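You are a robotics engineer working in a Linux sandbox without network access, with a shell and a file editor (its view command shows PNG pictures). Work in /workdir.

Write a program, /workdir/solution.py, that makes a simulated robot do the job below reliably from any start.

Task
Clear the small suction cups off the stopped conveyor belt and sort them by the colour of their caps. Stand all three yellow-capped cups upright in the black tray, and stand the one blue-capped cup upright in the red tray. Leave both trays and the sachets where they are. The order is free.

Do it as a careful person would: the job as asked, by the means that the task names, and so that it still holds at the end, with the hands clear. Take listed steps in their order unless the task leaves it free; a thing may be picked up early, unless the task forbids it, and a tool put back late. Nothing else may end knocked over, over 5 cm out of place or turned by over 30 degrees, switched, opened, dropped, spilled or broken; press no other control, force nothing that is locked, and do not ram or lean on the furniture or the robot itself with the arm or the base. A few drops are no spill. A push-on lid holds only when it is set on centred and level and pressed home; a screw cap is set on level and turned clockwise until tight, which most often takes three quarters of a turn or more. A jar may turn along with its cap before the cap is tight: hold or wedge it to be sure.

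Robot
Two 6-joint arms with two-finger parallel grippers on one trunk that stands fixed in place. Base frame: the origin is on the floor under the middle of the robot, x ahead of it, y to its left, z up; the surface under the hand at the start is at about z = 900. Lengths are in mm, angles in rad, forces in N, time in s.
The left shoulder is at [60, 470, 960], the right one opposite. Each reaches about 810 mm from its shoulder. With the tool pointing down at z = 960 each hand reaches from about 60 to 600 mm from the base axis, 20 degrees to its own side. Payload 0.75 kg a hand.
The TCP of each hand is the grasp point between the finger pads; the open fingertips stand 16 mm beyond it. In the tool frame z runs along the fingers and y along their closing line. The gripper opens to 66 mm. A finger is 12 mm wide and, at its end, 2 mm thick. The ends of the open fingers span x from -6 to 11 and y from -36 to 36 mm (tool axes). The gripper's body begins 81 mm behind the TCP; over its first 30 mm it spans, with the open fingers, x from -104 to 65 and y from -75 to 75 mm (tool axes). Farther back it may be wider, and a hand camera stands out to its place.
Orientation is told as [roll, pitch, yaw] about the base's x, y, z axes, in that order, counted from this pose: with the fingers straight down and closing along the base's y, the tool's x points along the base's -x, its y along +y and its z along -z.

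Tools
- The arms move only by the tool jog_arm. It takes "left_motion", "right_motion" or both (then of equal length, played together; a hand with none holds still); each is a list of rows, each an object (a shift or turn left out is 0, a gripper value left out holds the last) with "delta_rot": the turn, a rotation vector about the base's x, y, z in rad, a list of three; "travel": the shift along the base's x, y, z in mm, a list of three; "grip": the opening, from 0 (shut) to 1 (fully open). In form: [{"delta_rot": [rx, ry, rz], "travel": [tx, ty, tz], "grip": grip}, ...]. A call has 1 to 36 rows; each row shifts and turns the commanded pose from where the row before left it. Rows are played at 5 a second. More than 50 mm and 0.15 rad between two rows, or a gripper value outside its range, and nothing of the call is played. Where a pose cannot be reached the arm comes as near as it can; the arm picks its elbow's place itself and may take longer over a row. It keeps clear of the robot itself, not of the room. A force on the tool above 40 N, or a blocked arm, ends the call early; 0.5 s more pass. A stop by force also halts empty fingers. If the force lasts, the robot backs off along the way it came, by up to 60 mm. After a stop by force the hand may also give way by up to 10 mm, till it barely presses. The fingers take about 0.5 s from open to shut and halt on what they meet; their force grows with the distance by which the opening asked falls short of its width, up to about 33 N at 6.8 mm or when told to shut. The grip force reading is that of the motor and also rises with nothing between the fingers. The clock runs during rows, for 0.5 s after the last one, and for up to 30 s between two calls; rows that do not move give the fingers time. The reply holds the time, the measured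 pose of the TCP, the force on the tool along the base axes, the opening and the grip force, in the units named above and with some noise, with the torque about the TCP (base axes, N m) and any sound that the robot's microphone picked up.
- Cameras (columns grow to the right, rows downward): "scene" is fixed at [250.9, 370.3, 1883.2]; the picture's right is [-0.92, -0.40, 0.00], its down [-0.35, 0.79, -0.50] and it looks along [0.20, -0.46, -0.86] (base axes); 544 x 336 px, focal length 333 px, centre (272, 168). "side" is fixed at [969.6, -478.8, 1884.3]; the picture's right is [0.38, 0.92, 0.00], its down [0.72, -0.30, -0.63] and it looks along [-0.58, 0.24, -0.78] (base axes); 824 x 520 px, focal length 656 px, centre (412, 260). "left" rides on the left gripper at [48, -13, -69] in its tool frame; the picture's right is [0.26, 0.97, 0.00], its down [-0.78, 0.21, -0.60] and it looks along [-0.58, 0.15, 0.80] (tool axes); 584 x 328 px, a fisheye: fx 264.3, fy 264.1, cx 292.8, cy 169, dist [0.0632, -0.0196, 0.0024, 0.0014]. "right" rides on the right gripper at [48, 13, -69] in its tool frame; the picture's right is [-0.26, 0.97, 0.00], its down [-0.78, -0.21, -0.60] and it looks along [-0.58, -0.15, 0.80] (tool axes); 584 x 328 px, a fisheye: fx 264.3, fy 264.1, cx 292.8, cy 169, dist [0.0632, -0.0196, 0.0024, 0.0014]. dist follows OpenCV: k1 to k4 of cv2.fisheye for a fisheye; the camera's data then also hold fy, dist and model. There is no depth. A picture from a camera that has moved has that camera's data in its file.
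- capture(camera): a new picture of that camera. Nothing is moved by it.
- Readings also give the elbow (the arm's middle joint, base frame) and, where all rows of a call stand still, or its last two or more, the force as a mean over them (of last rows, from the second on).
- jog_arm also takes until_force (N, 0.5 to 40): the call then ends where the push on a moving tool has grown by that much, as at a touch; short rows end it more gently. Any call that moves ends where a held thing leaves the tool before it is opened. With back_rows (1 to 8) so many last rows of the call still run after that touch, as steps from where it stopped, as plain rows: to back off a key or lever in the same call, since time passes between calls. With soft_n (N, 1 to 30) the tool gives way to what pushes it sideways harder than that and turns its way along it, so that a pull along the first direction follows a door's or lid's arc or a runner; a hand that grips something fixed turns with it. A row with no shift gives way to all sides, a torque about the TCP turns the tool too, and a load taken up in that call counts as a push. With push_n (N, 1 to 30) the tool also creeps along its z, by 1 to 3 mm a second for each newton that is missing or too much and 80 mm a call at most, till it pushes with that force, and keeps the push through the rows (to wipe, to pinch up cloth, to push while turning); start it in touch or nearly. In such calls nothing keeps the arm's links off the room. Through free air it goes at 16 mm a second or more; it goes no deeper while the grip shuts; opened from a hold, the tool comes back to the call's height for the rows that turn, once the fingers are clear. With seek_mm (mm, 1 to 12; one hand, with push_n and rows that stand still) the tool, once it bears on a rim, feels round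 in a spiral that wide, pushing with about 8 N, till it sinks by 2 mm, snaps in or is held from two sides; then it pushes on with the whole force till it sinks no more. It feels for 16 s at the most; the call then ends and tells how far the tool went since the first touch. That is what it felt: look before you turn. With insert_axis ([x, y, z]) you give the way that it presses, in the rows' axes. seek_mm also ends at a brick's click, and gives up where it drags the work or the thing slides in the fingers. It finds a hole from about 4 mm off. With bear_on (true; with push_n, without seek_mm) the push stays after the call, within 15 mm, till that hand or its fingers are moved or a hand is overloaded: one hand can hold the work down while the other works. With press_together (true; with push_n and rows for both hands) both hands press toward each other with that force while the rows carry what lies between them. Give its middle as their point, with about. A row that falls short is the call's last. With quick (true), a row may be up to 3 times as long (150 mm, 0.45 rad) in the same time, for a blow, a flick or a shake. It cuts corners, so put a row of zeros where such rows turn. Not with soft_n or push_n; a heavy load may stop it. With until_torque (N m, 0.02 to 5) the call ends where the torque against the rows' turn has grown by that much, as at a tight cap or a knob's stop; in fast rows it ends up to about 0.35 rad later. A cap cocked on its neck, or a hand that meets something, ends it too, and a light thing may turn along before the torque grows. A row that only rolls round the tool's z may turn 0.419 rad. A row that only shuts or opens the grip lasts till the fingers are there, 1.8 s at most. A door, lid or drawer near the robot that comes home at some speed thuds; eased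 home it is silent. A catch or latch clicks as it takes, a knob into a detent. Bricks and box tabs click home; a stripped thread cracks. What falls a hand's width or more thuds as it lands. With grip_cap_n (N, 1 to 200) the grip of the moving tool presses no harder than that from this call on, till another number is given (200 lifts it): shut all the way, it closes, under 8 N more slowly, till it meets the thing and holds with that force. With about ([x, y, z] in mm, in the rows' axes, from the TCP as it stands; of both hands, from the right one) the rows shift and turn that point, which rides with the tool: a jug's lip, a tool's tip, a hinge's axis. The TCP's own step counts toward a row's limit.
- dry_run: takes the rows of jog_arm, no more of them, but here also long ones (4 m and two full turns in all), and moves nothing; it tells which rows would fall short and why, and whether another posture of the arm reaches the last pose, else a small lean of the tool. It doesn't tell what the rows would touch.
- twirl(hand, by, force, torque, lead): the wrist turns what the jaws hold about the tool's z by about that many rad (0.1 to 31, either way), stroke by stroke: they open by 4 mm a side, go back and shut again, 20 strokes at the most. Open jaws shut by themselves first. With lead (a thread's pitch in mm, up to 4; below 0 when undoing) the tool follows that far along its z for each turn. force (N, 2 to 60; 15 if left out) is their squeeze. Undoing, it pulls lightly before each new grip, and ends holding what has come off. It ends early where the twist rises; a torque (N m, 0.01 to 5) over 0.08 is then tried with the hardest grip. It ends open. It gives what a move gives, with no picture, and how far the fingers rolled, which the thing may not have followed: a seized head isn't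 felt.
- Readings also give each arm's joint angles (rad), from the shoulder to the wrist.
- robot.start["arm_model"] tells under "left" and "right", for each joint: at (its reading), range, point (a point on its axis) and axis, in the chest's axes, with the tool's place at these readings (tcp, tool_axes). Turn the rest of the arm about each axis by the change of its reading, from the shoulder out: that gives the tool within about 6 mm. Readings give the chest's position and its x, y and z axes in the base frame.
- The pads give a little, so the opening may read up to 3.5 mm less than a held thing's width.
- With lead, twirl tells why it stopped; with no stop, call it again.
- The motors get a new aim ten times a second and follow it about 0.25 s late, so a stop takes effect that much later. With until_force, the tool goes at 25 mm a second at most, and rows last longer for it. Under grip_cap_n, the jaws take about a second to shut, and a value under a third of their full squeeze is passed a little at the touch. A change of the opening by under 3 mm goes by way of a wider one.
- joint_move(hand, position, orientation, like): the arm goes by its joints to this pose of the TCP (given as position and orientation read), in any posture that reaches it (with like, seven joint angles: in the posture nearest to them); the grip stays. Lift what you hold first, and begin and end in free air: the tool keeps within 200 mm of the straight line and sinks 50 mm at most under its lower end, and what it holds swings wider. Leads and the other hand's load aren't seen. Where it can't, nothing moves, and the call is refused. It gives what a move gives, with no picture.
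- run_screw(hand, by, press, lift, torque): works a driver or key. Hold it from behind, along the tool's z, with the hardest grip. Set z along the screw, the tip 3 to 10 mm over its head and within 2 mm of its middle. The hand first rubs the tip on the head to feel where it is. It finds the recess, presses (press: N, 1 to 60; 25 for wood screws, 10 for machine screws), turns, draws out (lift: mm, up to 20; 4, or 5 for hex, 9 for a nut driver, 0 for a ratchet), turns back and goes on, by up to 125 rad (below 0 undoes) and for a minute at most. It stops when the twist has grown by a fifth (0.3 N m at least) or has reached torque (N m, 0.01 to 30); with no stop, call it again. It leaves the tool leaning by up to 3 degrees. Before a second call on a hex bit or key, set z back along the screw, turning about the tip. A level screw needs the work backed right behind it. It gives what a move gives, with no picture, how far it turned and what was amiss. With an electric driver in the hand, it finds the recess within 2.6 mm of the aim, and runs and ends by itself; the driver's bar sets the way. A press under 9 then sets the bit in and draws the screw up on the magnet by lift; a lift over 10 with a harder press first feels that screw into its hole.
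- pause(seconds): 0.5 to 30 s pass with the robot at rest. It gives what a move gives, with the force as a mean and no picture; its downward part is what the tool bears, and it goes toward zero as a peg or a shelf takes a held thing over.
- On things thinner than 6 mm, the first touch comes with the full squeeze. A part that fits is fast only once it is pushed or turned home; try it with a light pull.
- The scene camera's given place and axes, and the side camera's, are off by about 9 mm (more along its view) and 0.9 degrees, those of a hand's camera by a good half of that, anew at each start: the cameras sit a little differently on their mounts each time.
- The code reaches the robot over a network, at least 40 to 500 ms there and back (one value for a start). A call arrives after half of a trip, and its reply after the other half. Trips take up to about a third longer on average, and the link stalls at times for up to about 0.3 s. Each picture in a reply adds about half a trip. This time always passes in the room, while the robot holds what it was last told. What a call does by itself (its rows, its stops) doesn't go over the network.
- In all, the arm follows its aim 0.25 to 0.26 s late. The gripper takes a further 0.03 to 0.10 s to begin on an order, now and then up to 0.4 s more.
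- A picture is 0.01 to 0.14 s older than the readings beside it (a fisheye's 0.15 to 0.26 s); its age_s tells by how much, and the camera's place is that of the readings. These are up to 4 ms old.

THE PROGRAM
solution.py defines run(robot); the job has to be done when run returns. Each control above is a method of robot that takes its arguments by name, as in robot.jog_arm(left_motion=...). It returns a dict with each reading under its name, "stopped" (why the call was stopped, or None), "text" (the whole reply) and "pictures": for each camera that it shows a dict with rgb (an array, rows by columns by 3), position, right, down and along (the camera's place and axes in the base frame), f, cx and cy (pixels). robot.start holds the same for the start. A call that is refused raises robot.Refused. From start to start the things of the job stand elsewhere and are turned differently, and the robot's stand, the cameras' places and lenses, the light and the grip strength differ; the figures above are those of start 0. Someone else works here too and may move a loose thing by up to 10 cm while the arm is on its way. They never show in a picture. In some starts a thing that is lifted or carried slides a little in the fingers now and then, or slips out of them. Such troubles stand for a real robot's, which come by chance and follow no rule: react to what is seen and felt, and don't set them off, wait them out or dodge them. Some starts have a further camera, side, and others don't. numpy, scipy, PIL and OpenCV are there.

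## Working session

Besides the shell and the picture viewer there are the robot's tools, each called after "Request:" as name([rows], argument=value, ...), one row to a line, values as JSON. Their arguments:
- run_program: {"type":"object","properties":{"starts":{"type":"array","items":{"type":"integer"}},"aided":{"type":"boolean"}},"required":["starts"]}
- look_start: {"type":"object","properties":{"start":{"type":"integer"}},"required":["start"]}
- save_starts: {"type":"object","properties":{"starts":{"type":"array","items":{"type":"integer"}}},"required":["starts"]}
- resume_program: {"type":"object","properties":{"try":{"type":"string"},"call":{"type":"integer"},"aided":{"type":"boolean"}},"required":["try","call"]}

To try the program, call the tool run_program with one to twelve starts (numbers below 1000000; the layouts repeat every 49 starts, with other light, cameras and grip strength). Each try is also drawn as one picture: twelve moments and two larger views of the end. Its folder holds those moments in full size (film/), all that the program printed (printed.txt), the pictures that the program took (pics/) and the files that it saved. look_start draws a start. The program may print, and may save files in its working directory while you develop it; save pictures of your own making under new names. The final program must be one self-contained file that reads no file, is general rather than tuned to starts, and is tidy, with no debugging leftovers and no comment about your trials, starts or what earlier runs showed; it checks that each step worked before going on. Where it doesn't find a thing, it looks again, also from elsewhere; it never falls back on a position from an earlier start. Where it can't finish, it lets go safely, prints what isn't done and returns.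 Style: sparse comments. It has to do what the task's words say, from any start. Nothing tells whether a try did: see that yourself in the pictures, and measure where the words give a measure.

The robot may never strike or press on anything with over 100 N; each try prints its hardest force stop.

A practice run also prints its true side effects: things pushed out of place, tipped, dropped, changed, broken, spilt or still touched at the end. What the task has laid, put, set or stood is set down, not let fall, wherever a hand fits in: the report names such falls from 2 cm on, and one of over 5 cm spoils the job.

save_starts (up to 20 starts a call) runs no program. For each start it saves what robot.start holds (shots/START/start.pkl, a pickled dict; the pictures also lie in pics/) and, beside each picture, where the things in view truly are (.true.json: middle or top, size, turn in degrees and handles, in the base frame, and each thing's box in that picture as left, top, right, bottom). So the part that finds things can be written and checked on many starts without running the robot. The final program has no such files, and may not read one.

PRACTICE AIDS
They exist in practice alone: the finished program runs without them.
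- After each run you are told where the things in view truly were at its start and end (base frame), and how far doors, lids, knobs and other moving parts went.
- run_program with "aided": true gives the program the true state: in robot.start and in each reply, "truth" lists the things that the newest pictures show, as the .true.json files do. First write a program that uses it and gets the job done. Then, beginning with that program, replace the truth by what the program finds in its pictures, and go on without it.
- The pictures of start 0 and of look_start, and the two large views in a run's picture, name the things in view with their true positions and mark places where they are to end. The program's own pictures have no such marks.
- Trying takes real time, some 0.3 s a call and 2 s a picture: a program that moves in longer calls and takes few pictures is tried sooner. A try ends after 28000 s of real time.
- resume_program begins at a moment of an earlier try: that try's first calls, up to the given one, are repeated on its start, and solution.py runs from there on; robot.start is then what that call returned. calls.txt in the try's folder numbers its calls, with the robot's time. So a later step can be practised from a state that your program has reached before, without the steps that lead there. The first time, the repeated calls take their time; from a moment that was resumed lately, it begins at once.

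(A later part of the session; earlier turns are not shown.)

Request:
run_program(starts=[436,437,438,439,440,441,442,443,444,445,446,447], aided=false)

```text
start 436: the program ran to its end; ended at 197 s after 178 calls; force stops 0; side effects: none; picture: runs/020_start436/film.png
truly, at the start (base frame, mm): yellow-capped suction cup middle [567.0, -144.0, 921.0], turned 35.0 degrees; black parts tray top [545.0, -323.0, 905.0], turned 125.0 degrees; yellow-capped suction cup middle [498.0, -109.0, 921.0], turned -63.0 degrees; yellow-capped suction cup middle [640.0, -65.0, 921.0], turned 41.0 degrees; blue-capped suction cup middle [480.0, 44.0, 921.0], turned -87.0 degrees; red hold tray top [601.0, 252.0, 905.0], turned -152.0 degrees; weed killer sachet middle [420.0, 270.0, 903.0], turned -172.0 degrees; black parts tray middle [545.0, -323.0, 915.0], turned 125.0 degrees; red hold tray middle [601.0, 252.0, 915.0], turned -152.0 degrees
truly, at the end (base frame, mm): yellow-capped suction cup middle [496.0, -360.0, 926.0], turned 86.0 degrees; black parts tray top [545.0, -323.0, 905.0], turned 125.0 degrees; yellow-capped suction cup middle [591.0, -292.0, 927.0], turned -98.0 degrees; yellow-capped suction cup middle [546.0, -326.0, 927.0], turned 38.0 degrees; blue-capped suction cup middle [599.0, 248.0, 927.0], turned -30.0 degrees; red hold tray top [601.0, 252.0, 905.0], turned -153.0 degrees; weed killer sachet middle [420.0, 270.0, 903.0], turned -172.0 degrees; weed killer sachet middle [435.0, 470.0, 903.0], turned 166.0 degrees; black parts tray middle [545.0, -323.0, 915.0], turned 125.0 degrees; red hold tray middle [601.0, 252.0, 915.0], turned -153.0 degrees
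truly, parts that move: belt direction switch turns from 0 (shut) to 60 (open) degrees: 0 at the start, 0 to 0 on the way, 0 at the end; belt speed switch turns from 0 (shut) to 60 (open) degrees: 0 at the start, 0 to 0 on the way, 0 at the end; check scale tare button slides from 0 (shut) to 2 (open) mm: -0 at the start, -0 to -0 on the way, -0 at the end
Looking again: the yellow cup has moved.
Looking again: the left arm stopped in row 1 (left hand): the held thing left the tool; the commanded pose is now the measured one.
Done: 3 of 3 yellow-capped cups seen standing in the black tray.
Done: 1 of 1 blue-capped cups seen standing in the red tray.

start 437: the program ran to its end; ended at 267 s after 225 calls; force stops 0; side effects: none; picture: runs/020_start437/film.png
truly, at the start (base frame, mm): yellow-capped suction cup middle [538.0, -30.0, 921.0], turned -74.0 degrees; black parts tray top [501.0, -173.0, 904.0], turned -79.0 degrees; yellow-capped suction cup middle [503.0, 64.0, 921.0], turned 24.0 degrees; yellow-capped suction cup middle [583.0, 135.0, 921.0], turned -179.0 degrees; blue-capped suction cup middle [487.0, 128.0, 921.0], turned -175.0 degrees; red hold tray top [612.0, 354.0, 905.0], turned -6.0 degrees; conveyor belt middle [505.0, -806.0, 871.0], slid to -0.0 (shut 0.0, open 4.0); weed killer sachet middle [420.0, 420.0, 903.0], turned -172.0 degrees; red hold tray middle [612.0, 354.0, 915.0], turned -6.0 degrees; weed killer sachet middle [467.0, -1074.0, 903.0], turned -9.0 degrees; black parts tray middle [501.0, -173.0, 914.0], turned -79.0 degrees
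truly, at the end (base frame, mm): yellow-capped suction cup middle [449.0, -182.0, 925.0], turned -90.0 degrees; black parts tray top [501.0, -173.0, 904.0], turned -79.0 degrees; yellow-capped suction cup middle [566.0, -154.0, 925.0], turned 6.0 degrees; yellow-capped suction cup middle [507.0, -167.0, 925.0], turned 150.0 degrees; blue-capped suction cup middle [609.0, 353.0, 926.0], turned -149.0 degrees; red hold tray top [612.0, 354.0, 905.0], turned -6.0 degrees; weed killer sachet middle [420.0, 420.0, 903.0], turned -172.0 degrees; black parts tray middle [501.0, -173.0, 914.0], turned -79.0 degrees; weed killer sachet middle [435.0, 620.0, 903.0], turned 166.0 degrees
truly, parts that move: conveyor belt slides from 0 (shut) to 4 (open) mm: -0 at the start, -0 to -0 on the way, -0 at the end; belt direction switch turns from 0 (shut) to 60 (open) degrees: 0 at the start, 0 to 0 on the way, 0 at the end; belt speed switch turns from 0 (shut) to 60 (open) degrees: 0 at the start, 0 to 0 on the way, 0 at the end; check scale tare button slides from 0 (shut) to 2 (open) mm: -0 at the start, -0 to -0 on the way, -0 at the end
Done: 3 of 3 yellow-capped cups seen standing in the black tray.
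Done: 1 of 1 blue-capped cups seen standing in the red tray.

start 438: the program ran to its end; ended at 189 s after 167 calls; force stops 0; side effects: none; picture: runs/020_start438/film.png
truly, at the start (base frame, mm): yellow-capped suction cup middle [556.0, -149.0, 921.0], turned -13.0 degrees; black parts tray top [530.0, -290.0, 904.0], turned 81.0 degrees; yellow-capped suction cup middle [478.0, -132.0, 921.0], turned 2.0 degrees; yellow-capped suction cup middle [573.0, -82.0, 921.0], turned -168.0 degrees; blue-capped suction cup middle [467.0, -20.0, 921.0], turned -153.0 degrees; red hold tray top [500.0, 160.0, 904.0], turned 90.0 degrees; red hold tray middle [500.0, 160.0, 914.0], turned 90.0 degrees; black parts tray middle [530.0, -290.0, 914.0], turned 81.0 degrees; weed killer sachet middle [420.0, 270.0, 903.0], turned -172.0 degrees
truly, at the end (base frame, mm): yellow-capped suction cup middle [470.0, -279.0, 925.0], turned -99.0 degrees; black parts tray top [530.0, -290.0, 904.0], turned 81.0 degrees; yellow-capped suction cup middle [582.0, -302.0, 925.0], turned -33.0 degrees; yellow-capped suction cup middle [525.0, -290.0, 925.0], turned 162.0 degrees; blue-capped suction cup middle [495.0, 154.0, 925.0], turned 177.0 degrees; red hold tray top [500.0, 160.0, 904.0], turned 90.0 degrees; weed killer sachet middle [420.0, 270.0, 903.0], turned -172.0 degrees; weed killer sachet middle [435.0, 470.0, 903.0], turned 166.0 degrees; black parts tray middle [530.0, -290.0, 914.0], turned 81.0 degrees; red hold tray middle [500.0, 160.0, 914.0], turned 90.0 degrees
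truly, parts that move: belt direction switch turns from 0 (shut) to 60 (open) degrees: 0 at the start, 0 to 0 on the way, 0 at the end; belt speed switch turns from 0 (shut) to 60 (open) degrees: 0 at the start, 0 to 0 on the way, 0 at the end; check scale tare button slides from 0 (shut) to 2 (open) mm: -0 at the start, -0 to -0 on the way, -0 at the end
Looking again: the yellow cup is not where it was.
Done: 3 of 3 yellow-capped cups seen standing in the black tray.
Done: 1 of 1 blue-capped cups seen standing in the red tray.

start 439: the program ran to its end; ended at 279 s after 237 calls; force stops 0; side effects: none; picture: runs/020_start439/film.png
truly, at the start (base frame, mm): yellow-capped suction cup middle [574.0, -74.0, 921.0], turned 25.0 degrees; black parts tray top [500.0, -200.0, 904.0], turned 90.0 degrees; yellow-capped suction cup middle [499.0, 39.0, 921.0], turned 14.0 degrees; yellow-capped suction cup middle [628.0, 138.0, 921.0], turned -2.0 degrees; blue-capped suction cup middle [544.0, 133.0, 921.0], turned 147.0 degrees; red hold tray top [500.0, 260.0, 904.0], turned 90.0 degrees; conveyor belt middle [505.0, -856.0, 871.0], slid to 0.0 (shut 0.0, open 4.0); red hold tray middle [500.0, 260.0, 914.0], turned 90.0 degrees; weed killer sachet middle [420.0, 370.0, 903.0], turned -172.0 degrees; black parts tray middle [500.0, -200.0, 914.0], turned 90.0 degrees
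truly, at the end (base frame, mm): yellow-capped suction cup middle [443.0, -202.0, 925.0], turned -22.0 degrees; black parts tray top [500.0, -200.0, 904.0], turned 90.0 degrees; yellow-capped suction cup middle [556.0, -201.0, 925.0], turned -8.0 degrees; yellow-capped suction cup middle [500.0, -201.0, 925.0], turned -46.0 degrees; blue-capped suction cup middle [499.0, 264.0, 925.0], turned 156.0 degrees; red hold tray top [500.0, 260.0, 904.0], turned 90.0 degrees; weed killer sachet middle [420.0, 370.0, 903.0], turned -172.0 degrees; red hold tray middle [500.0, 260.0, 914.0], turned 90.0 degrees; black parts tray middle [500.0, -200.0, 914.0], turned 90.0 degrees; weed killer sachet middle [435.0, 570.0, 903.0], turned 166.0 degrees
truly, parts that move: conveyor belt slides from 0 (shut) to 4 (open) mm: 0 at the start, 0 to 0 on the way, 0 at the end; belt direction switch turns from 0 (shut) to 60 (open) degrees: 0 at the start, 0 to 0 on the way, 0 at the end; belt speed switch turns from 0 (shut) to 60 (open) degrees: 0 at the start, 0 to 0 on the way, 0 at the end; check scale tare button slides from 0 (shut) to 2 (open) mm: -0 at the start, -0 to -0 on the way, -0 at the end
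Looking again: the yellow cup has moved.
Done: 3 of 3 yellow-capped cups seen standing in the black tray.
Done: 1 of 1 blue-capped cups seen standing in the red tray.

start 440: the program ran to its end; ended at 281 s after 244 calls; force stops 0; side effects: none; picture: runs/020_start440/film.png
truly, at the start (base frame, mm): yellow-capped suction cup middle [610.0, -21.0, 921.0], turned 35.0 degrees; black parts tray top [537.0, -169.0, 904.0], turned 87.0 degrees; yellow-capped suction cup middle [551.0, 50.0, 921.0], turned 132.0 degrees; yellow-capped suction cup middle [696.0, 104.0, 921.0], turned -170.0 degrees; blue-capped suction cup middle [581.0, 127.0, 921.0], turned -7.0 degrees; red hold tray top [619.0, 288.0, 904.0], turned 92.0 degrees; black parts tray middle [537.0, -169.0, 914.0], turned 87.0 degrees; weed killer sachet middle [470.0, 420.0, 903.0], turned -172.0 degrees; red hold tray middle [619.0, 288.0, 914.0], turned 92.0 degrees
truly, at the end (base frame, mm): yellow-capped suction cup middle [477.0, -158.0, 925.0], turned -56.0 degrees; black parts tray top [537.0, -169.0, 904.0], turned 87.0 degrees; yellow-capped suction cup middle [596.0, -167.0, 925.0], turned 113.0 degrees; yellow-capped suction cup middle [538.0, -166.0, 925.0], turned 159.0 degrees; blue-capped suction cup middle [611.0, 285.0, 925.0], turned -39.0 degrees; red hold tray top [619.0, 288.0, 904.0], turned 92.0 degrees; weed killer sachet middle [470.0, 420.0, 903.0], turned -172.0 degrees; black parts tray middle [537.0, -169.0, 914.0], turned 87.0 degrees
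truly, parts that move: belt direction switch turns from 0 (shut) to 60 (open) degrees: 0 at the start, 0 to 0 on the way, 0 at the end; belt speed switch turns from 0 (shut) to 60 (open) degrees: 0 at the start, 0 to 0 on the way, 0 at the end; check scale tare button slides from 0 (shut) to 2 (open) mm: -0 at the start, -0 to -0 on the way, -0 at the end
Looking again: the yellow cup has moved.
Done: 3 of 3 yellow-capped cups seen standing in the black tray.
Done: 1 of 1 blue-capped cups seen standing in the red tray.

start 441: the program ran to its end; ended at 213 s after 193 calls; force stops 0; side effects: none; picture: runs/020_start441/film.png
truly, at the start (base frame, mm): yellow-capped suction cup middle [554.0, -57.0, 921.0], turned 154.0 degrees; black parts tray top [526.0, -218.0, 904.0], turned 105.0 degrees; yellow-capped suction cup middle [521.0, 4.0, 921.0], turned 109.0 degrees; yellow-capped suction cup middle [598.0, 129.0, 921.0], turned 47.0 degrees; blue-capped suction cup middle [466.0, 130.0, 921.0], turned 35.0 degrees; red hold tray top [500.0, 260.0, 904.0], turned 90.0 degrees; conveyor belt middle [505.0, -856.0, 871.0], slid to 0.0 (shut 0.0, open 4.0); red hold tray middle [500.0, 260.0, 914.0], turned 90.0 degrees; weed killer sachet middle [420.0, 370.0, 903.0], turned -172.0 degrees; black parts tray middle [526.0, -218.0, 914.0], turned 105.0 degrees
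truly, at the end (base frame, mm): yellow-capped suction cup middle [528.0, -225.0, 925.0], turned 171.0 degrees; black parts tray top [526.0, -218.0, 904.0], turned 105.0 degrees; yellow-capped suction cup middle [586.0, -212.0, 925.0], turned 103.0 degrees; yellow-capped suction cup middle [468.0, -240.0, 925.0], turned 22.0 degrees; blue-capped suction cup middle [499.0, 267.0, 925.0], turned 48.0 degrees; red hold tray top [500.0, 260.0, 904.0], turned 90.0 degrees; weed killer sachet middle [420.0, 370.0, 903.0], turned -172.0 degrees; red hold tray middle [500.0, 260.0, 914.0], turned 90.0 degrees; black parts tray middle [526.0, -218.0, 914.0], turned 105.0 degrees; weed killer sachet middle [435.0, 570.0, 903.0], turned 166.0 degrees
truly, parts that move: conveyor belt slides from 0 (shut) to 4 (open) mm: 0 at the start, 0 to 0 on the way, 0 at the end; belt direction switch turns from 0 (shut) to 60 (open) degrees: 0 at the start, 0 to 0 on the way, 0 at the end; belt speed switch turns from 0 (shut) to 60 (open) degrees: 0 at the start, 0 to 0 on the way, 0 at the end; check scale tare button slides from 0 (shut) to 2 (open) mm: -0 at the start, -0 to -0 on the way, -0 at the end; emergency stop slides from 0 (shut) to 8 (open) mm: 0 at the start, 0 to 0 on the way, 0 at the end
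Done: 3 of 3 yellow-capped cups seen standing in the black tray.
Done: 1 of 1 blue-capped cups seen standing in the red tray.

start 442: the program ran to its end; ended at 319 s after 241 calls; force stops 0; side effects: none; picture: runs/020_start442/film.png
truly, at the start (base frame, mm): yellow-capped suction cup middle [533.0, -10.0, 921.0], turned -16.0 degrees; black parts tray top [519.0, -170.0, 904.0], turned 106.0 degrees; yellow-capped suction cup middle [469.0, 75.0, 921.0], turned -152.0 degrees; yellow-capped suction cup middle [606.0, 96.0, 921.0], turned -80.0 degrees; blue-capped suction cup middle [495.0, 141.0, 921.0], turned -110.0 degrees; red hold tray top [608.0, 348.0, 905.0], turned -160.0 degrees; black parts tray middle [519.0, -170.0, 914.0], turned 106.0 degrees; weed killer sachet middle [420.0, 420.0, 903.0], turned -172.0 degrees
truly, at the end (base frame, mm): yellow-capped suction cup middle [469.0, -188.0, 925.0], turned -59.0 degrees; black parts tray top [519.0, -170.0, 904.0], turned 106.0 degrees; yellow-capped suction cup middle [574.0, -151.0, 925.0], turned -176.0 degrees; yellow-capped suction cup middle [524.0, -169.0, 925.0], turned -109.0 degrees; blue-capped suction cup middle [605.0, 350.0, 927.0], turned -68.0 degrees; red hold tray top [607.0, 348.0, 905.0], turned -160.0 degrees; weed killer sachet middle [420.0, 420.0, 903.0], turned -172.0 degrees; black parts tray middle [519.0, -170.0, 914.0], turned 106.0 degrees; weed killer sachet middle [435.0, 620.0, 903.0], turned 166.0 degrees; red hold tray middle [607.0, 348.0, 915.0], turned -160.0 degrees
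truly, parts that move: belt direction switch turns from 0 (shut) to 60 (open) degrees: 0 at the start, 0 to 0 on the way, 0 at the end; check scale tare button slides from 0 (shut) to 2 (open) mm: -0 at the start, -0 to -0 on the way, -0 at the end
Looking again: the yellow cup has moved.
Done: 3 of 3 yellow-capped cups seen standing in the black tray.
Done: 1 of 1 blue-capped cups seen standing in the red tray.

start 443: the program ran to its end; ended at 220 s after 199 calls; force stops 0; side effects: none; picture: runs/020_start443/film.png
truly, at the start (base frame, mm): yellow-capped suction cup middle [581.0, 25.0, 921.0], turned -42.0 degrees; black parts tray top [480.0, -115.0, 904.0], turned 85.0 degrees; yellow-capped suction cup middle [483.0, 57.0, 921.0], turned -60.0 degrees; yellow-capped suction cup middle [628.0, 82.0, 921.0], turned 178.0 degrees; blue-capped suction cup middle [520.0, 190.0, 921.0], turned -38.0 degrees; red hold tray top [500.0, 310.0, 904.0], turned 90.0 degrees; black parts tray middle [480.0, -115.0, 914.0], turned 85.0 degrees; red hold tray middle [500.0, 310.0, 914.0], turned 90.0 degrees; weed killer sachet middle [420.0, 420.0, 903.0], turned -172.0 degrees
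truly, at the end (base frame, mm): yellow-capped suction cup middle [475.0, -139.0, 925.0], turned -143.0 degrees; black parts tray top [480.0, -115.0, 904.0], turned 86.0 degrees; yellow-capped suction cup middle [541.0, -120.0, 925.0], turned -90.0 degrees; yellow-capped suction cup middle [439.0, -105.0, 925.0], turned 145.0 degrees; blue-capped suction cup middle [499.0, 310.0, 925.0], turned -12.0 degrees; red hold tray top [500.0, 310.0, 904.0], turned 90.0 degrees; weed killer sachet middle [420.0, 420.0, 903.0], turned -172.0 degrees; red hold tray middle [500.0, 310.0, 914.0], turned 90.0 degrees; black parts tray middle [480.0, -115.0, 914.0], turned 86.0 degrees; weed killer sachet middle [435.0, 620.0, 903.0], turned 166.0 degrees
truly, parts that move: belt direction switch turns from 0 (shut) to 60 (open) degrees: 0 at the start, 0 to 0 on the way, 0 at the end; check scale tare button slides from 0 (shut) to 2 (open) mm: -0 at the start, -0 to -0 on the way, -0 at the end
Looking again: the yellow cup has moved.
Done: 3 of 3 yellow-capped cups seen standing in the black tray.
Done: 1 of 1 blue-capped cups seen standing in the red tray.

start 444: the program ran to its end; ended at 232 s after 198 calls; force stops 0; side effects: none; picture: runs/020_start444/film.png
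truly, at the start (base frame, mm): yellow-capped suction cup middle [545.0, -17.0, 921.0], turned 24.0 degrees; black parts tray top [534.0, -180.0, 904.0], turned 103.0 degrees; yellow-capped suction cup middle [473.0, 53.0, 921.0], turned -107.0 degrees; yellow-capped suction cup middle [660.0, 136.0, 921.0], turned 112.0 degrees; blue-capped suction cup middle [470.0, 140.0, 921.0], turned 85.0 degrees; red hold tray top [500.0, 260.0, 904.0], turned 90.0 degrees; red hold tray middle [500.0, 260.0, 914.0], turned 90.0 degrees; black parts tray middle [534.0, -180.0, 914.0], turned 103.0 degrees; weed killer sachet middle [420.0, 370.0, 903.0], turned -172.0 degrees
truly, at the end (base frame, mm): yellow-capped suction cup middle [537.0, -180.0, 925.0], turned 12.0 degrees; black parts tray top [534.0, -180.0, 904.0], turned 103.0 degrees; yellow-capped suction cup middle [588.0, -167.0, 925.0], turned -131.0 degrees; yellow-capped suction cup middle [473.0, -193.0, 925.0], turned 37.0 degrees; blue-capped suction cup middle [500.0, 257.0, 925.0], turned 113.0 degrees; red hold tray top [500.0, 260.0, 904.0], turned 90.0 degrees; weed killer sachet middle [420.0, 370.0, 903.0], turned -172.0 degrees; red hold tray middle [500.0, 260.0, 914.0], turned 90.0 degrees; weed killer sachet middle [435.0, 570.0, 903.0], turned 166.0 degrees; black parts tray middle [534.0, -180.0, 914.0], turned 103.0 degrees
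truly, parts that move: belt direction switch turns from 0 (shut) to 60 (open) degrees: 0 at the start, 0 to 0 on the way, 0 at the end; check scale tare button slides from 0 (shut) to 2 (open) mm: -0 at the start, -0 to -0 on the way, -0 at the end; belt speed switch turns from 0 (shut) to 60 (open) degrees: 0 at the start, 0 to 0 on the way, 0 at the end
Done: 3 of 3 yellow-capped cups seen standing in the black tray.
Done: 1 of 1 blue-capped cups seen standing in the red tray.

start 445: the program ran to its end; ended at 222 s after 208 calls; force stops 0; side effects: none; picture: runs/020_start445/film.png
truly, at the start (base frame, mm): yellow-capped suction cup middle [543.0, 20.0, 921.0], turned -128.0 degrees; black parts tray top [553.0, -171.0, 904.0], turned 11.0 degrees; yellow-capped suction cup middle [481.0, 119.0, 921.0], turned -180.0 degrees; yellow-capped suction cup middle [582.0, 154.0, 921.0], turned 84.0 degrees; blue-capped suction cup middle [504.0, 176.0, 921.0], turned 78.0 degrees; red hold tray top [500.0, 310.0, 904.0], turned 90.0 degrees; red hold tray middle [500.0, 310.0, 914.0], turned 90.0 degrees; weed killer sachet middle [420.0, 420.0, 903.0], turned -172.0 degrees; black parts tray middle [553.0, -171.0, 914.0], turned 11.0 degrees
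truly, at the end (base frame, mm): yellow-capped suction cup middle [551.0, -166.0, 925.0], turned -141.0 degrees; black parts tray top [553.0, -171.0, 904.0], turned 11.0 degrees; yellow-capped suction cup middle [541.0, -106.0, 925.0], turned -137.0 degrees; yellow-capped suction cup middle [557.0, -227.0, 925.0], turned 118.0 degrees; blue-capped suction cup middle [497.0, 308.0, 925.0], turned 100.0 degrees; red hold tray top [500.0, 310.0, 904.0], turned 90.0 degrees; weed killer sachet middle [420.0, 420.0, 903.0], turned -172.0 degrees; red hold tray middle [500.0, 310.0, 914.0], turned 90.0 degrees; black parts tray middle [553.0, -171.0, 914.0], turned 11.0 degrees; weed killer sachet middle [435.0, 620.0, 903.0], turned 166.0 degrees
truly, parts that move: belt direction switch turns from 0 (shut) to 60 (open) degrees: 0 at the start, 0 to 0 on the way, 0 at the end; belt speed switch turns from 0 (shut) to 60 (open) degrees: 0 at the start, 0 to 0 on the way, 0 at the end; main switch turns from 0 (shut) to 90 (open) degrees: 90 at the start, 90 to 90 on the way, 90 at the end; emergency stop slides from 0 (shut) to 8 (open) mm: 0 at the start, 0 to 0 on the way, 0 at the end; count reset button slides from 0 (shut) to 4 (open) mm: -0 at the start, -0 to -0 on the way, -0 at the end
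Looking again: the left arm stopped in row 1 (left hand): the held thing left the tool; the commanded pose is now the measured one.
Done: 3 of 3 yellow-capped cups seen standing in the black tray.
Done: 1 of 1 blue-capped cups seen standing in the red tray.

start 446: the program ran to its end; ended at 256 s after 205 calls; force stops 0; side effects: none; picture: runs/020_start446/film.png
truly, at the start (base frame, mm): yellow-capped suction cup middle [575.0, -122.0, 921.0], turned 81.0 degrees; black parts tray top [555.0, -272.0, 904.0], turned 94.0 degrees; yellow-capped suction cup middle [537.0, -36.0, 921.0], turned 55.0 degrees; yellow-capped suction cup middle [672.0, 94.0, 921.0], turned -99.0 degrees; blue-capped suction cup middle [542.0, 92.0, 921.0], turned -113.0 degrees; red hold tray top [550.0, 210.0, 904.0], turned 90.0 degrees; black parts tray middle [555.0, -272.0, 914.0], turned 94.0 degrees; red hold tray middle [550.0, 210.0, 914.0], turned 90.0 degrees; weed killer sachet middle [470.0, 320.0, 903.0], turned -172.0 degrees
truly, at the end (base frame, mm): yellow-capped suction cup middle [557.0, -270.0, 925.0], turned 23.0 degrees; black parts tray top [555.0, -272.0, 904.0], turned 94.0 degrees; yellow-capped suction cup middle [610.0, -263.0, 925.0], turned 33.0 degrees; yellow-capped suction cup middle [483.0, -275.0, 925.0], turned -168.0 degrees; blue-capped suction cup middle [547.0, 199.0, 925.0], turned -156.0 degrees; red hold tray top [550.0, 210.0, 904.0], turned 90.0 degrees; weed killer sachet middle [470.0, 320.0, 903.0], turned -172.0 degrees; black parts tray middle [555.0, -272.0, 914.0], turned 94.0 degrees; weed killer sachet middle [485.0, 520.0, 903.0], turned 166.0 degrees; red hold tray middle [550.0, 210.0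, 914.0], turned 90.0 degrees
truly, parts that move: belt direction switch turns from 0 (shut) to 60 (open) degrees: 0 at the start, 0 to 0 on the way, 0 at the end
Looking again: the blue cup has moved.
Done: 3 of 3 yellow-capped cups seen standing in the black tray.
Done: 1 of 1 blue-capped cups seen standing in the red tray.

start 447: the program ran to its end; ended at 305 s after 191 calls; force stops 0; side effects: none; picture: runs/020_start447/film.png
truly, at the start (base frame, mm): yellow-capped suction cup middle [540.0, -74.0, 921.0], turned -170.0 degrees; black parts tray top [500.0, -200.0, 904.0], turned 90.0 degrees; yellow-capped suction cup middle [483.0, -32.0, 921.0], turned -170.0 degrees; yellow-capped suction cup middle [592.0, 14.0, 921.0], turned -171.0 degrees; blue-capped suction cup middle [494.0, 74.0, 921.0], turned -168.0 degrees; red hold tray top [482.0, 213.0, 904.0], turned 98.0 degrees; conveyor belt middle [505.0, -856.0, 871.0], slid to 0.0 (shut 0.0, open 4.0); red hold tray middle [482.0, 213.0, 914.0], turned 98.0 degrees; weed killer sachet middle [420.0, 370.0, 903.0], turned -172.0 degrees; black parts tray middle [500.0, -200.0, 914.0], turned 90.0 degrees
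truly, at the end (base frame, mm): yellow-capped suction cup middle [502.0, -196.0, 925.0], turned 137.0 degrees; black parts tray top [500.0, -200.0, 904.0], turned 90.0 degrees; yellow-capped suction cup middle [560.0, -196.0, 925.0], turned 172.0 degrees; yellow-capped suction cup middle [439.0, -198.0, 925.0], turned 129.0 degrees; blue-capped suction cup middle [477.0, 212.0, 925.0], turned 174.0 degrees; red hold tray top [482.0, 213.0, 904.0], turned 98.0 degrees; weed killer sachet middle [420.0, 370.0, 903.0], turned -172.0 degrees; red hold tray middle [482.0, 213.0, 914.0], turned 98.0 degrees; black parts tray middle [500.0, -200.0, 914.0], turned 90.0 degrees; weed killer sachet middle [435.0, 570.0, 903.0], turned 166.0 degrees
truly, parts that move: conveyor belt slides from 0 (shut) to 4 (open) mm: 0 at the start, 0 to 0 on the way, 0 at the end; belt direction switch turns from 0 (shut) to 60 (open) degrees: 0 at the start, 0 to 0 on the way, 0 at the end; belt speed switch turns from 0 (shut) to 60 (open) degrees: 0 at the start, 0 to 0 on the way, 0 at the end
Done: 3 of 3 yellow-capped cups seen standing in the black tray.
Done: 1 of 1 blue-capped cups seen standing in the red tray.
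```

Request:
run_program(starts=[448], aided=false)

```text
start 448: the program ran to its end; ended at 249 s after 197 calls; force stops 0; side effects: none; picture: runs/021_start448/film.png
truly, at the start (base frame, mm): yellow-capped suction cup middle [570.0, -24.0, 921.0], turned 2.0 degrees; black parts tray top [498.0, -228.0, 904.0], turned -10.0 degrees; yellow-capped suction cup middle [512.0, 15.0, 921.0], turned 174.0 degrees; yellow-capped suction cup middle [588.0, 88.0, 921.0], turned 3.0 degrees; blue-capped suction cup middle [481.0, 129.0, 921.0], turned -8.0 degrees; red hold tray top [572.0, 272.0, 904.0], turned 3.0 degrees; black parts tray middle [498.0, -228.0, 914.0], turned -10.0 degrees; weed killer sachet middle [420.0, 370.0, 903.0], turned -172.0 degrees; red hold tray middle [572.0, 272.0, 914.0], turned 3.0 degrees
truly, at the end (base frame, mm): yellow-capped suction cup middle [505.0, -223.0, 925.0], turned 4.0 degrees; black parts tray top [498.0, -228.0, 904.0], turned -10.0 degrees; yellow-capped suction cup middle [518.0, -165.0, 925.0], turned 175.0 degrees; yellow-capped suction cup middle [491.0, -282.0, 925.0], turned -38.0 degrees; blue-capped suction cup middle [570.0, 272.0, 925.0], turned -50.0 degrees; red hold tray top [572.0, 272.0, 904.0], turned 3.0 degrees; weed killer sachet middle [420.0, 370.0, 903.0], turned -172.0 degrees; black parts tray middle [498.0, -228.0, 914.0], turned -10.0 degrees; weed killer sachet middle [435.0, 570.0, 903.0], turned 166.0 degrees; red hold tray middle [572.0, 272.0, 914.0], turned 3.0 degrees
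truly, parts that move: belt direction switch turns from 0 (shut) to 60 (open) degrees: 0 at the start, 0 to 0 on the way, 0 at the end; belt speed switch turns from 0 (shut) to 60 (open) degrees: 0 at the start, 0 to 0 on the way, 0 at the end
Done: 3 of 3 yellow-capped cups seen standing in the black tray.
Done: 1 of 1 blue-capped cups seen standing in the red tray.
```

View /workdir/runs/020_start443/film.png

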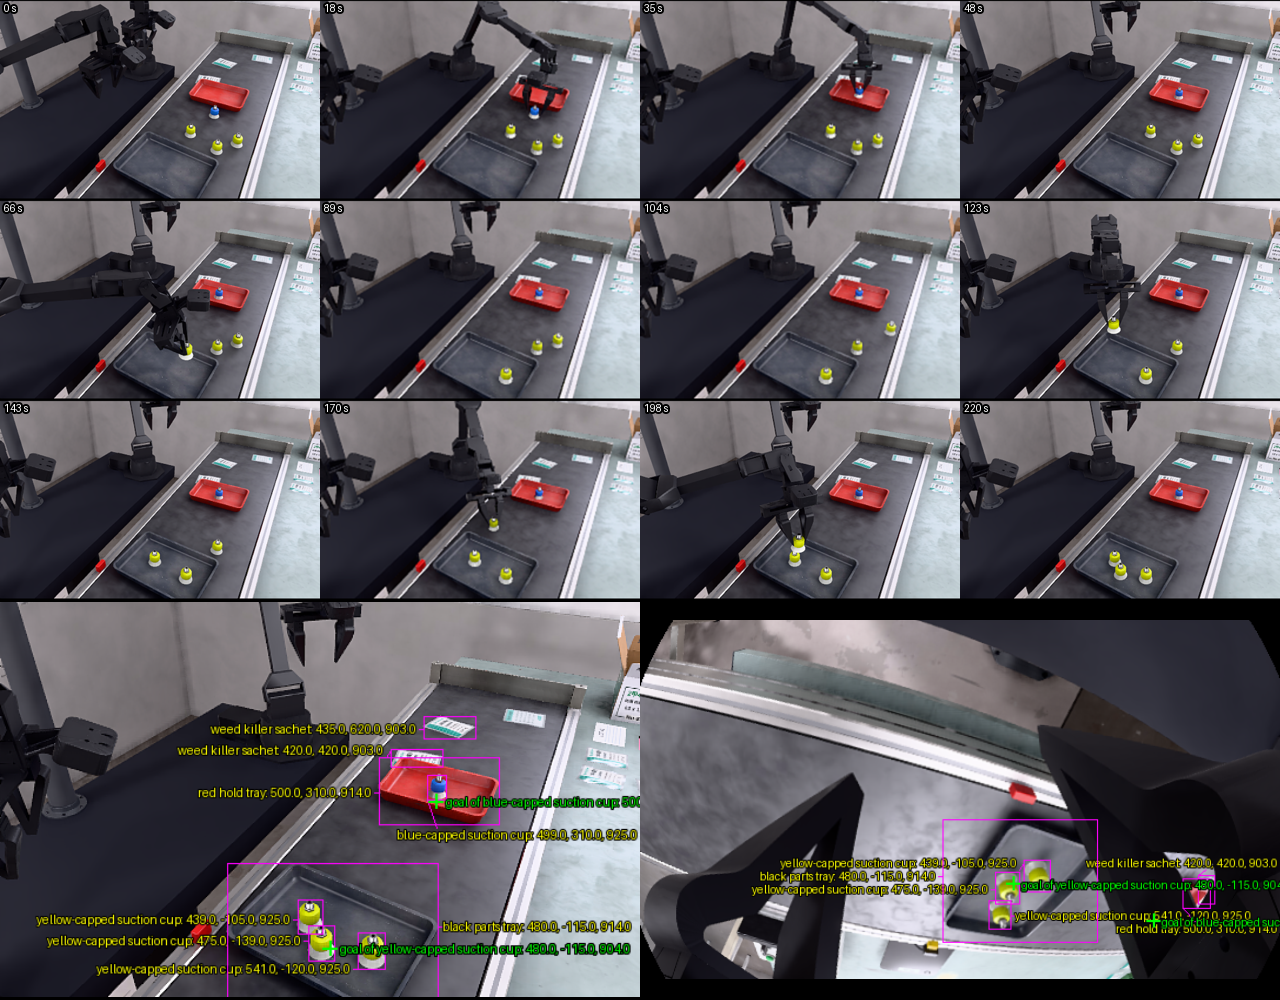

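View /workdir/runs/020_start445/film.png

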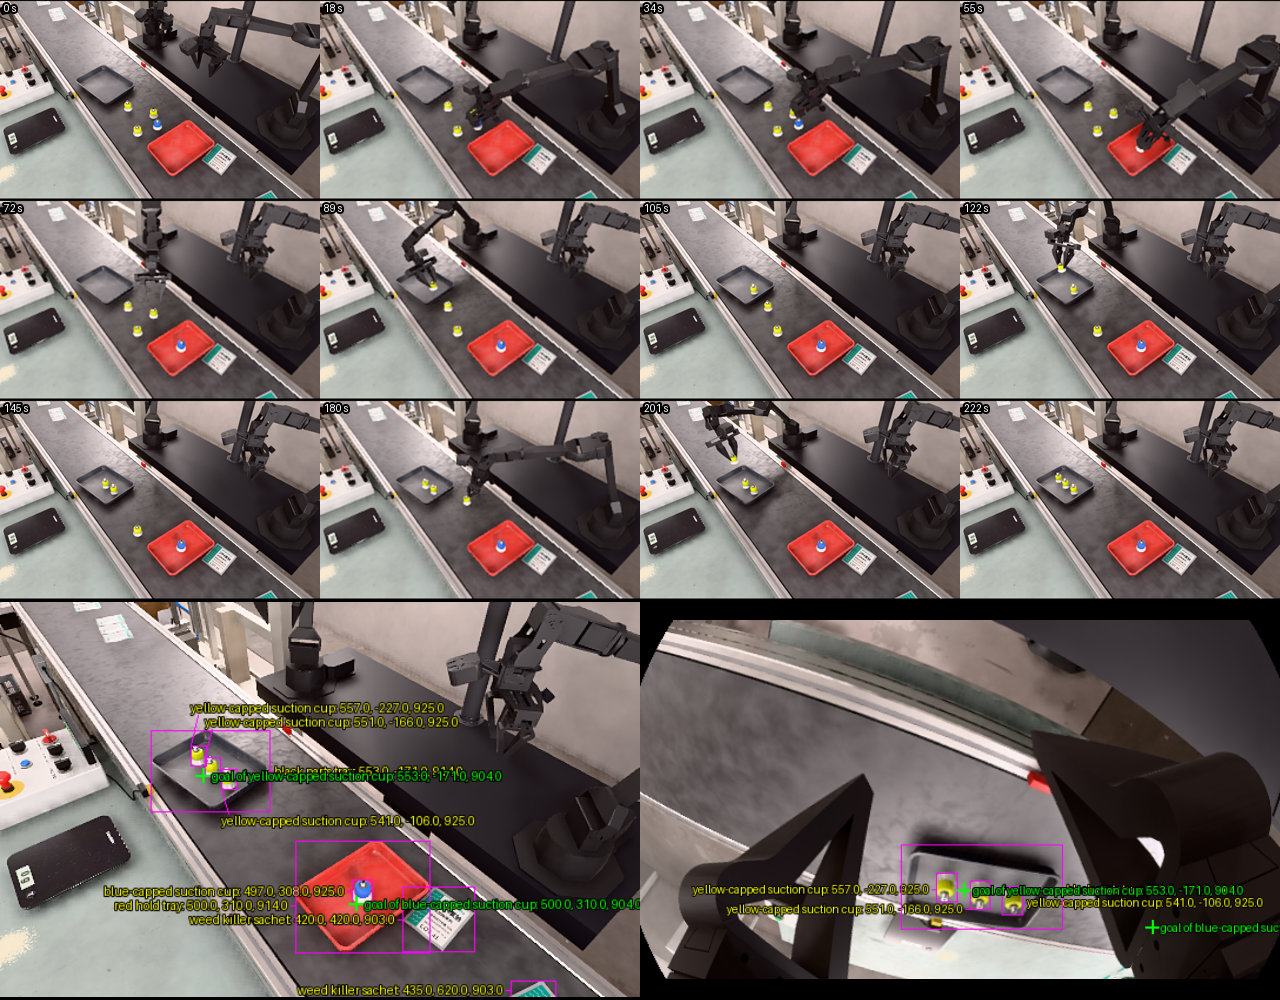

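View /workdir/runs/020_start436/film.png

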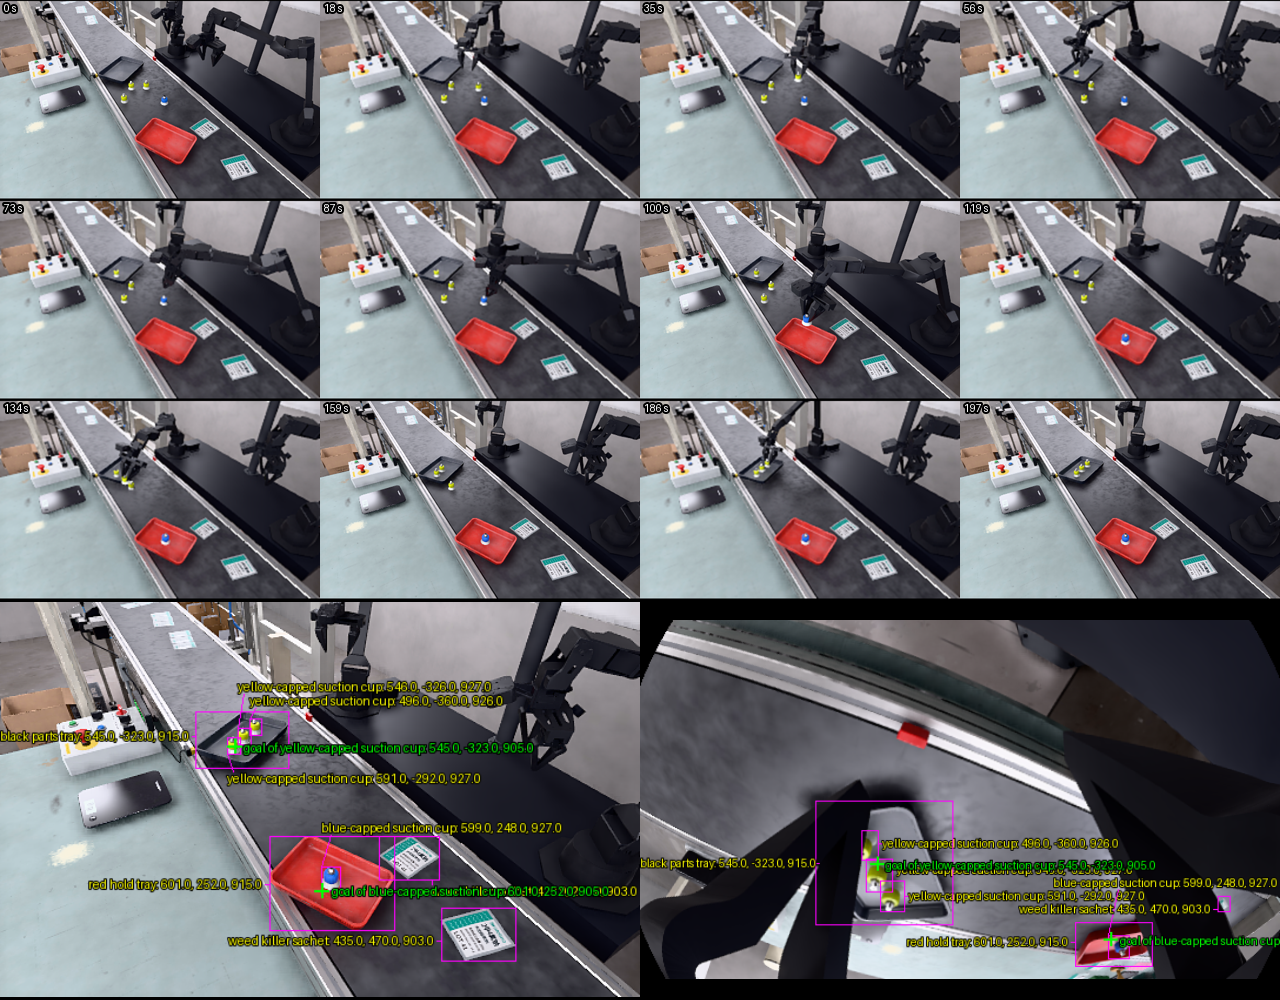

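```bash
cd /workdir && n=0; same=0; for d in runs/017_* runs/018_* runs/019_* runs/020_* runs/021_*; do n=$((n+1)); cmp -s $d/solution.py solution.py && same=$((same+1)); done; echo "tries $n, same file $same"
echo "--- messages"; cat runs/0{17,18,19,20,21}_*/printed.txt | sed -E 's/row [0-9]+/row N/; s/(left|right) (arm|hand)/\2/g' | sort | uniq -c
echo "--- slips"; grep -lE "left the tool|slipped" runs/0{17,18,19,20,21}_*/printed.txt
echo "--- moved"; grep -lE "has moved|not where it was" runs/0{17,18,19,20,21}_*/printed.txt | wc -l
```

```text
tries 49, same file 49
--- messages
     49 Done: 1 of 1 blue-capped cups seen standing in the red tray.
     49 Done: 3 of 3 yellow-capped cups seen standing in the black tray.
      4 Looking again: the arm stopped in row N (hand): the held thing left the tool; the commanded pose is now the measured one.
      7 Looking again: the blue cup has moved.
      9 Looking again: the yellow cup has moved.
      2 Looking again: the yellow cup is not where it was.
--- slips
runs/017_start411/printed.txt
runs/019_start433/printed.txt
runs/020_start436/printed.txt
runs/020_start445/printed.txt
--- moved
18
```

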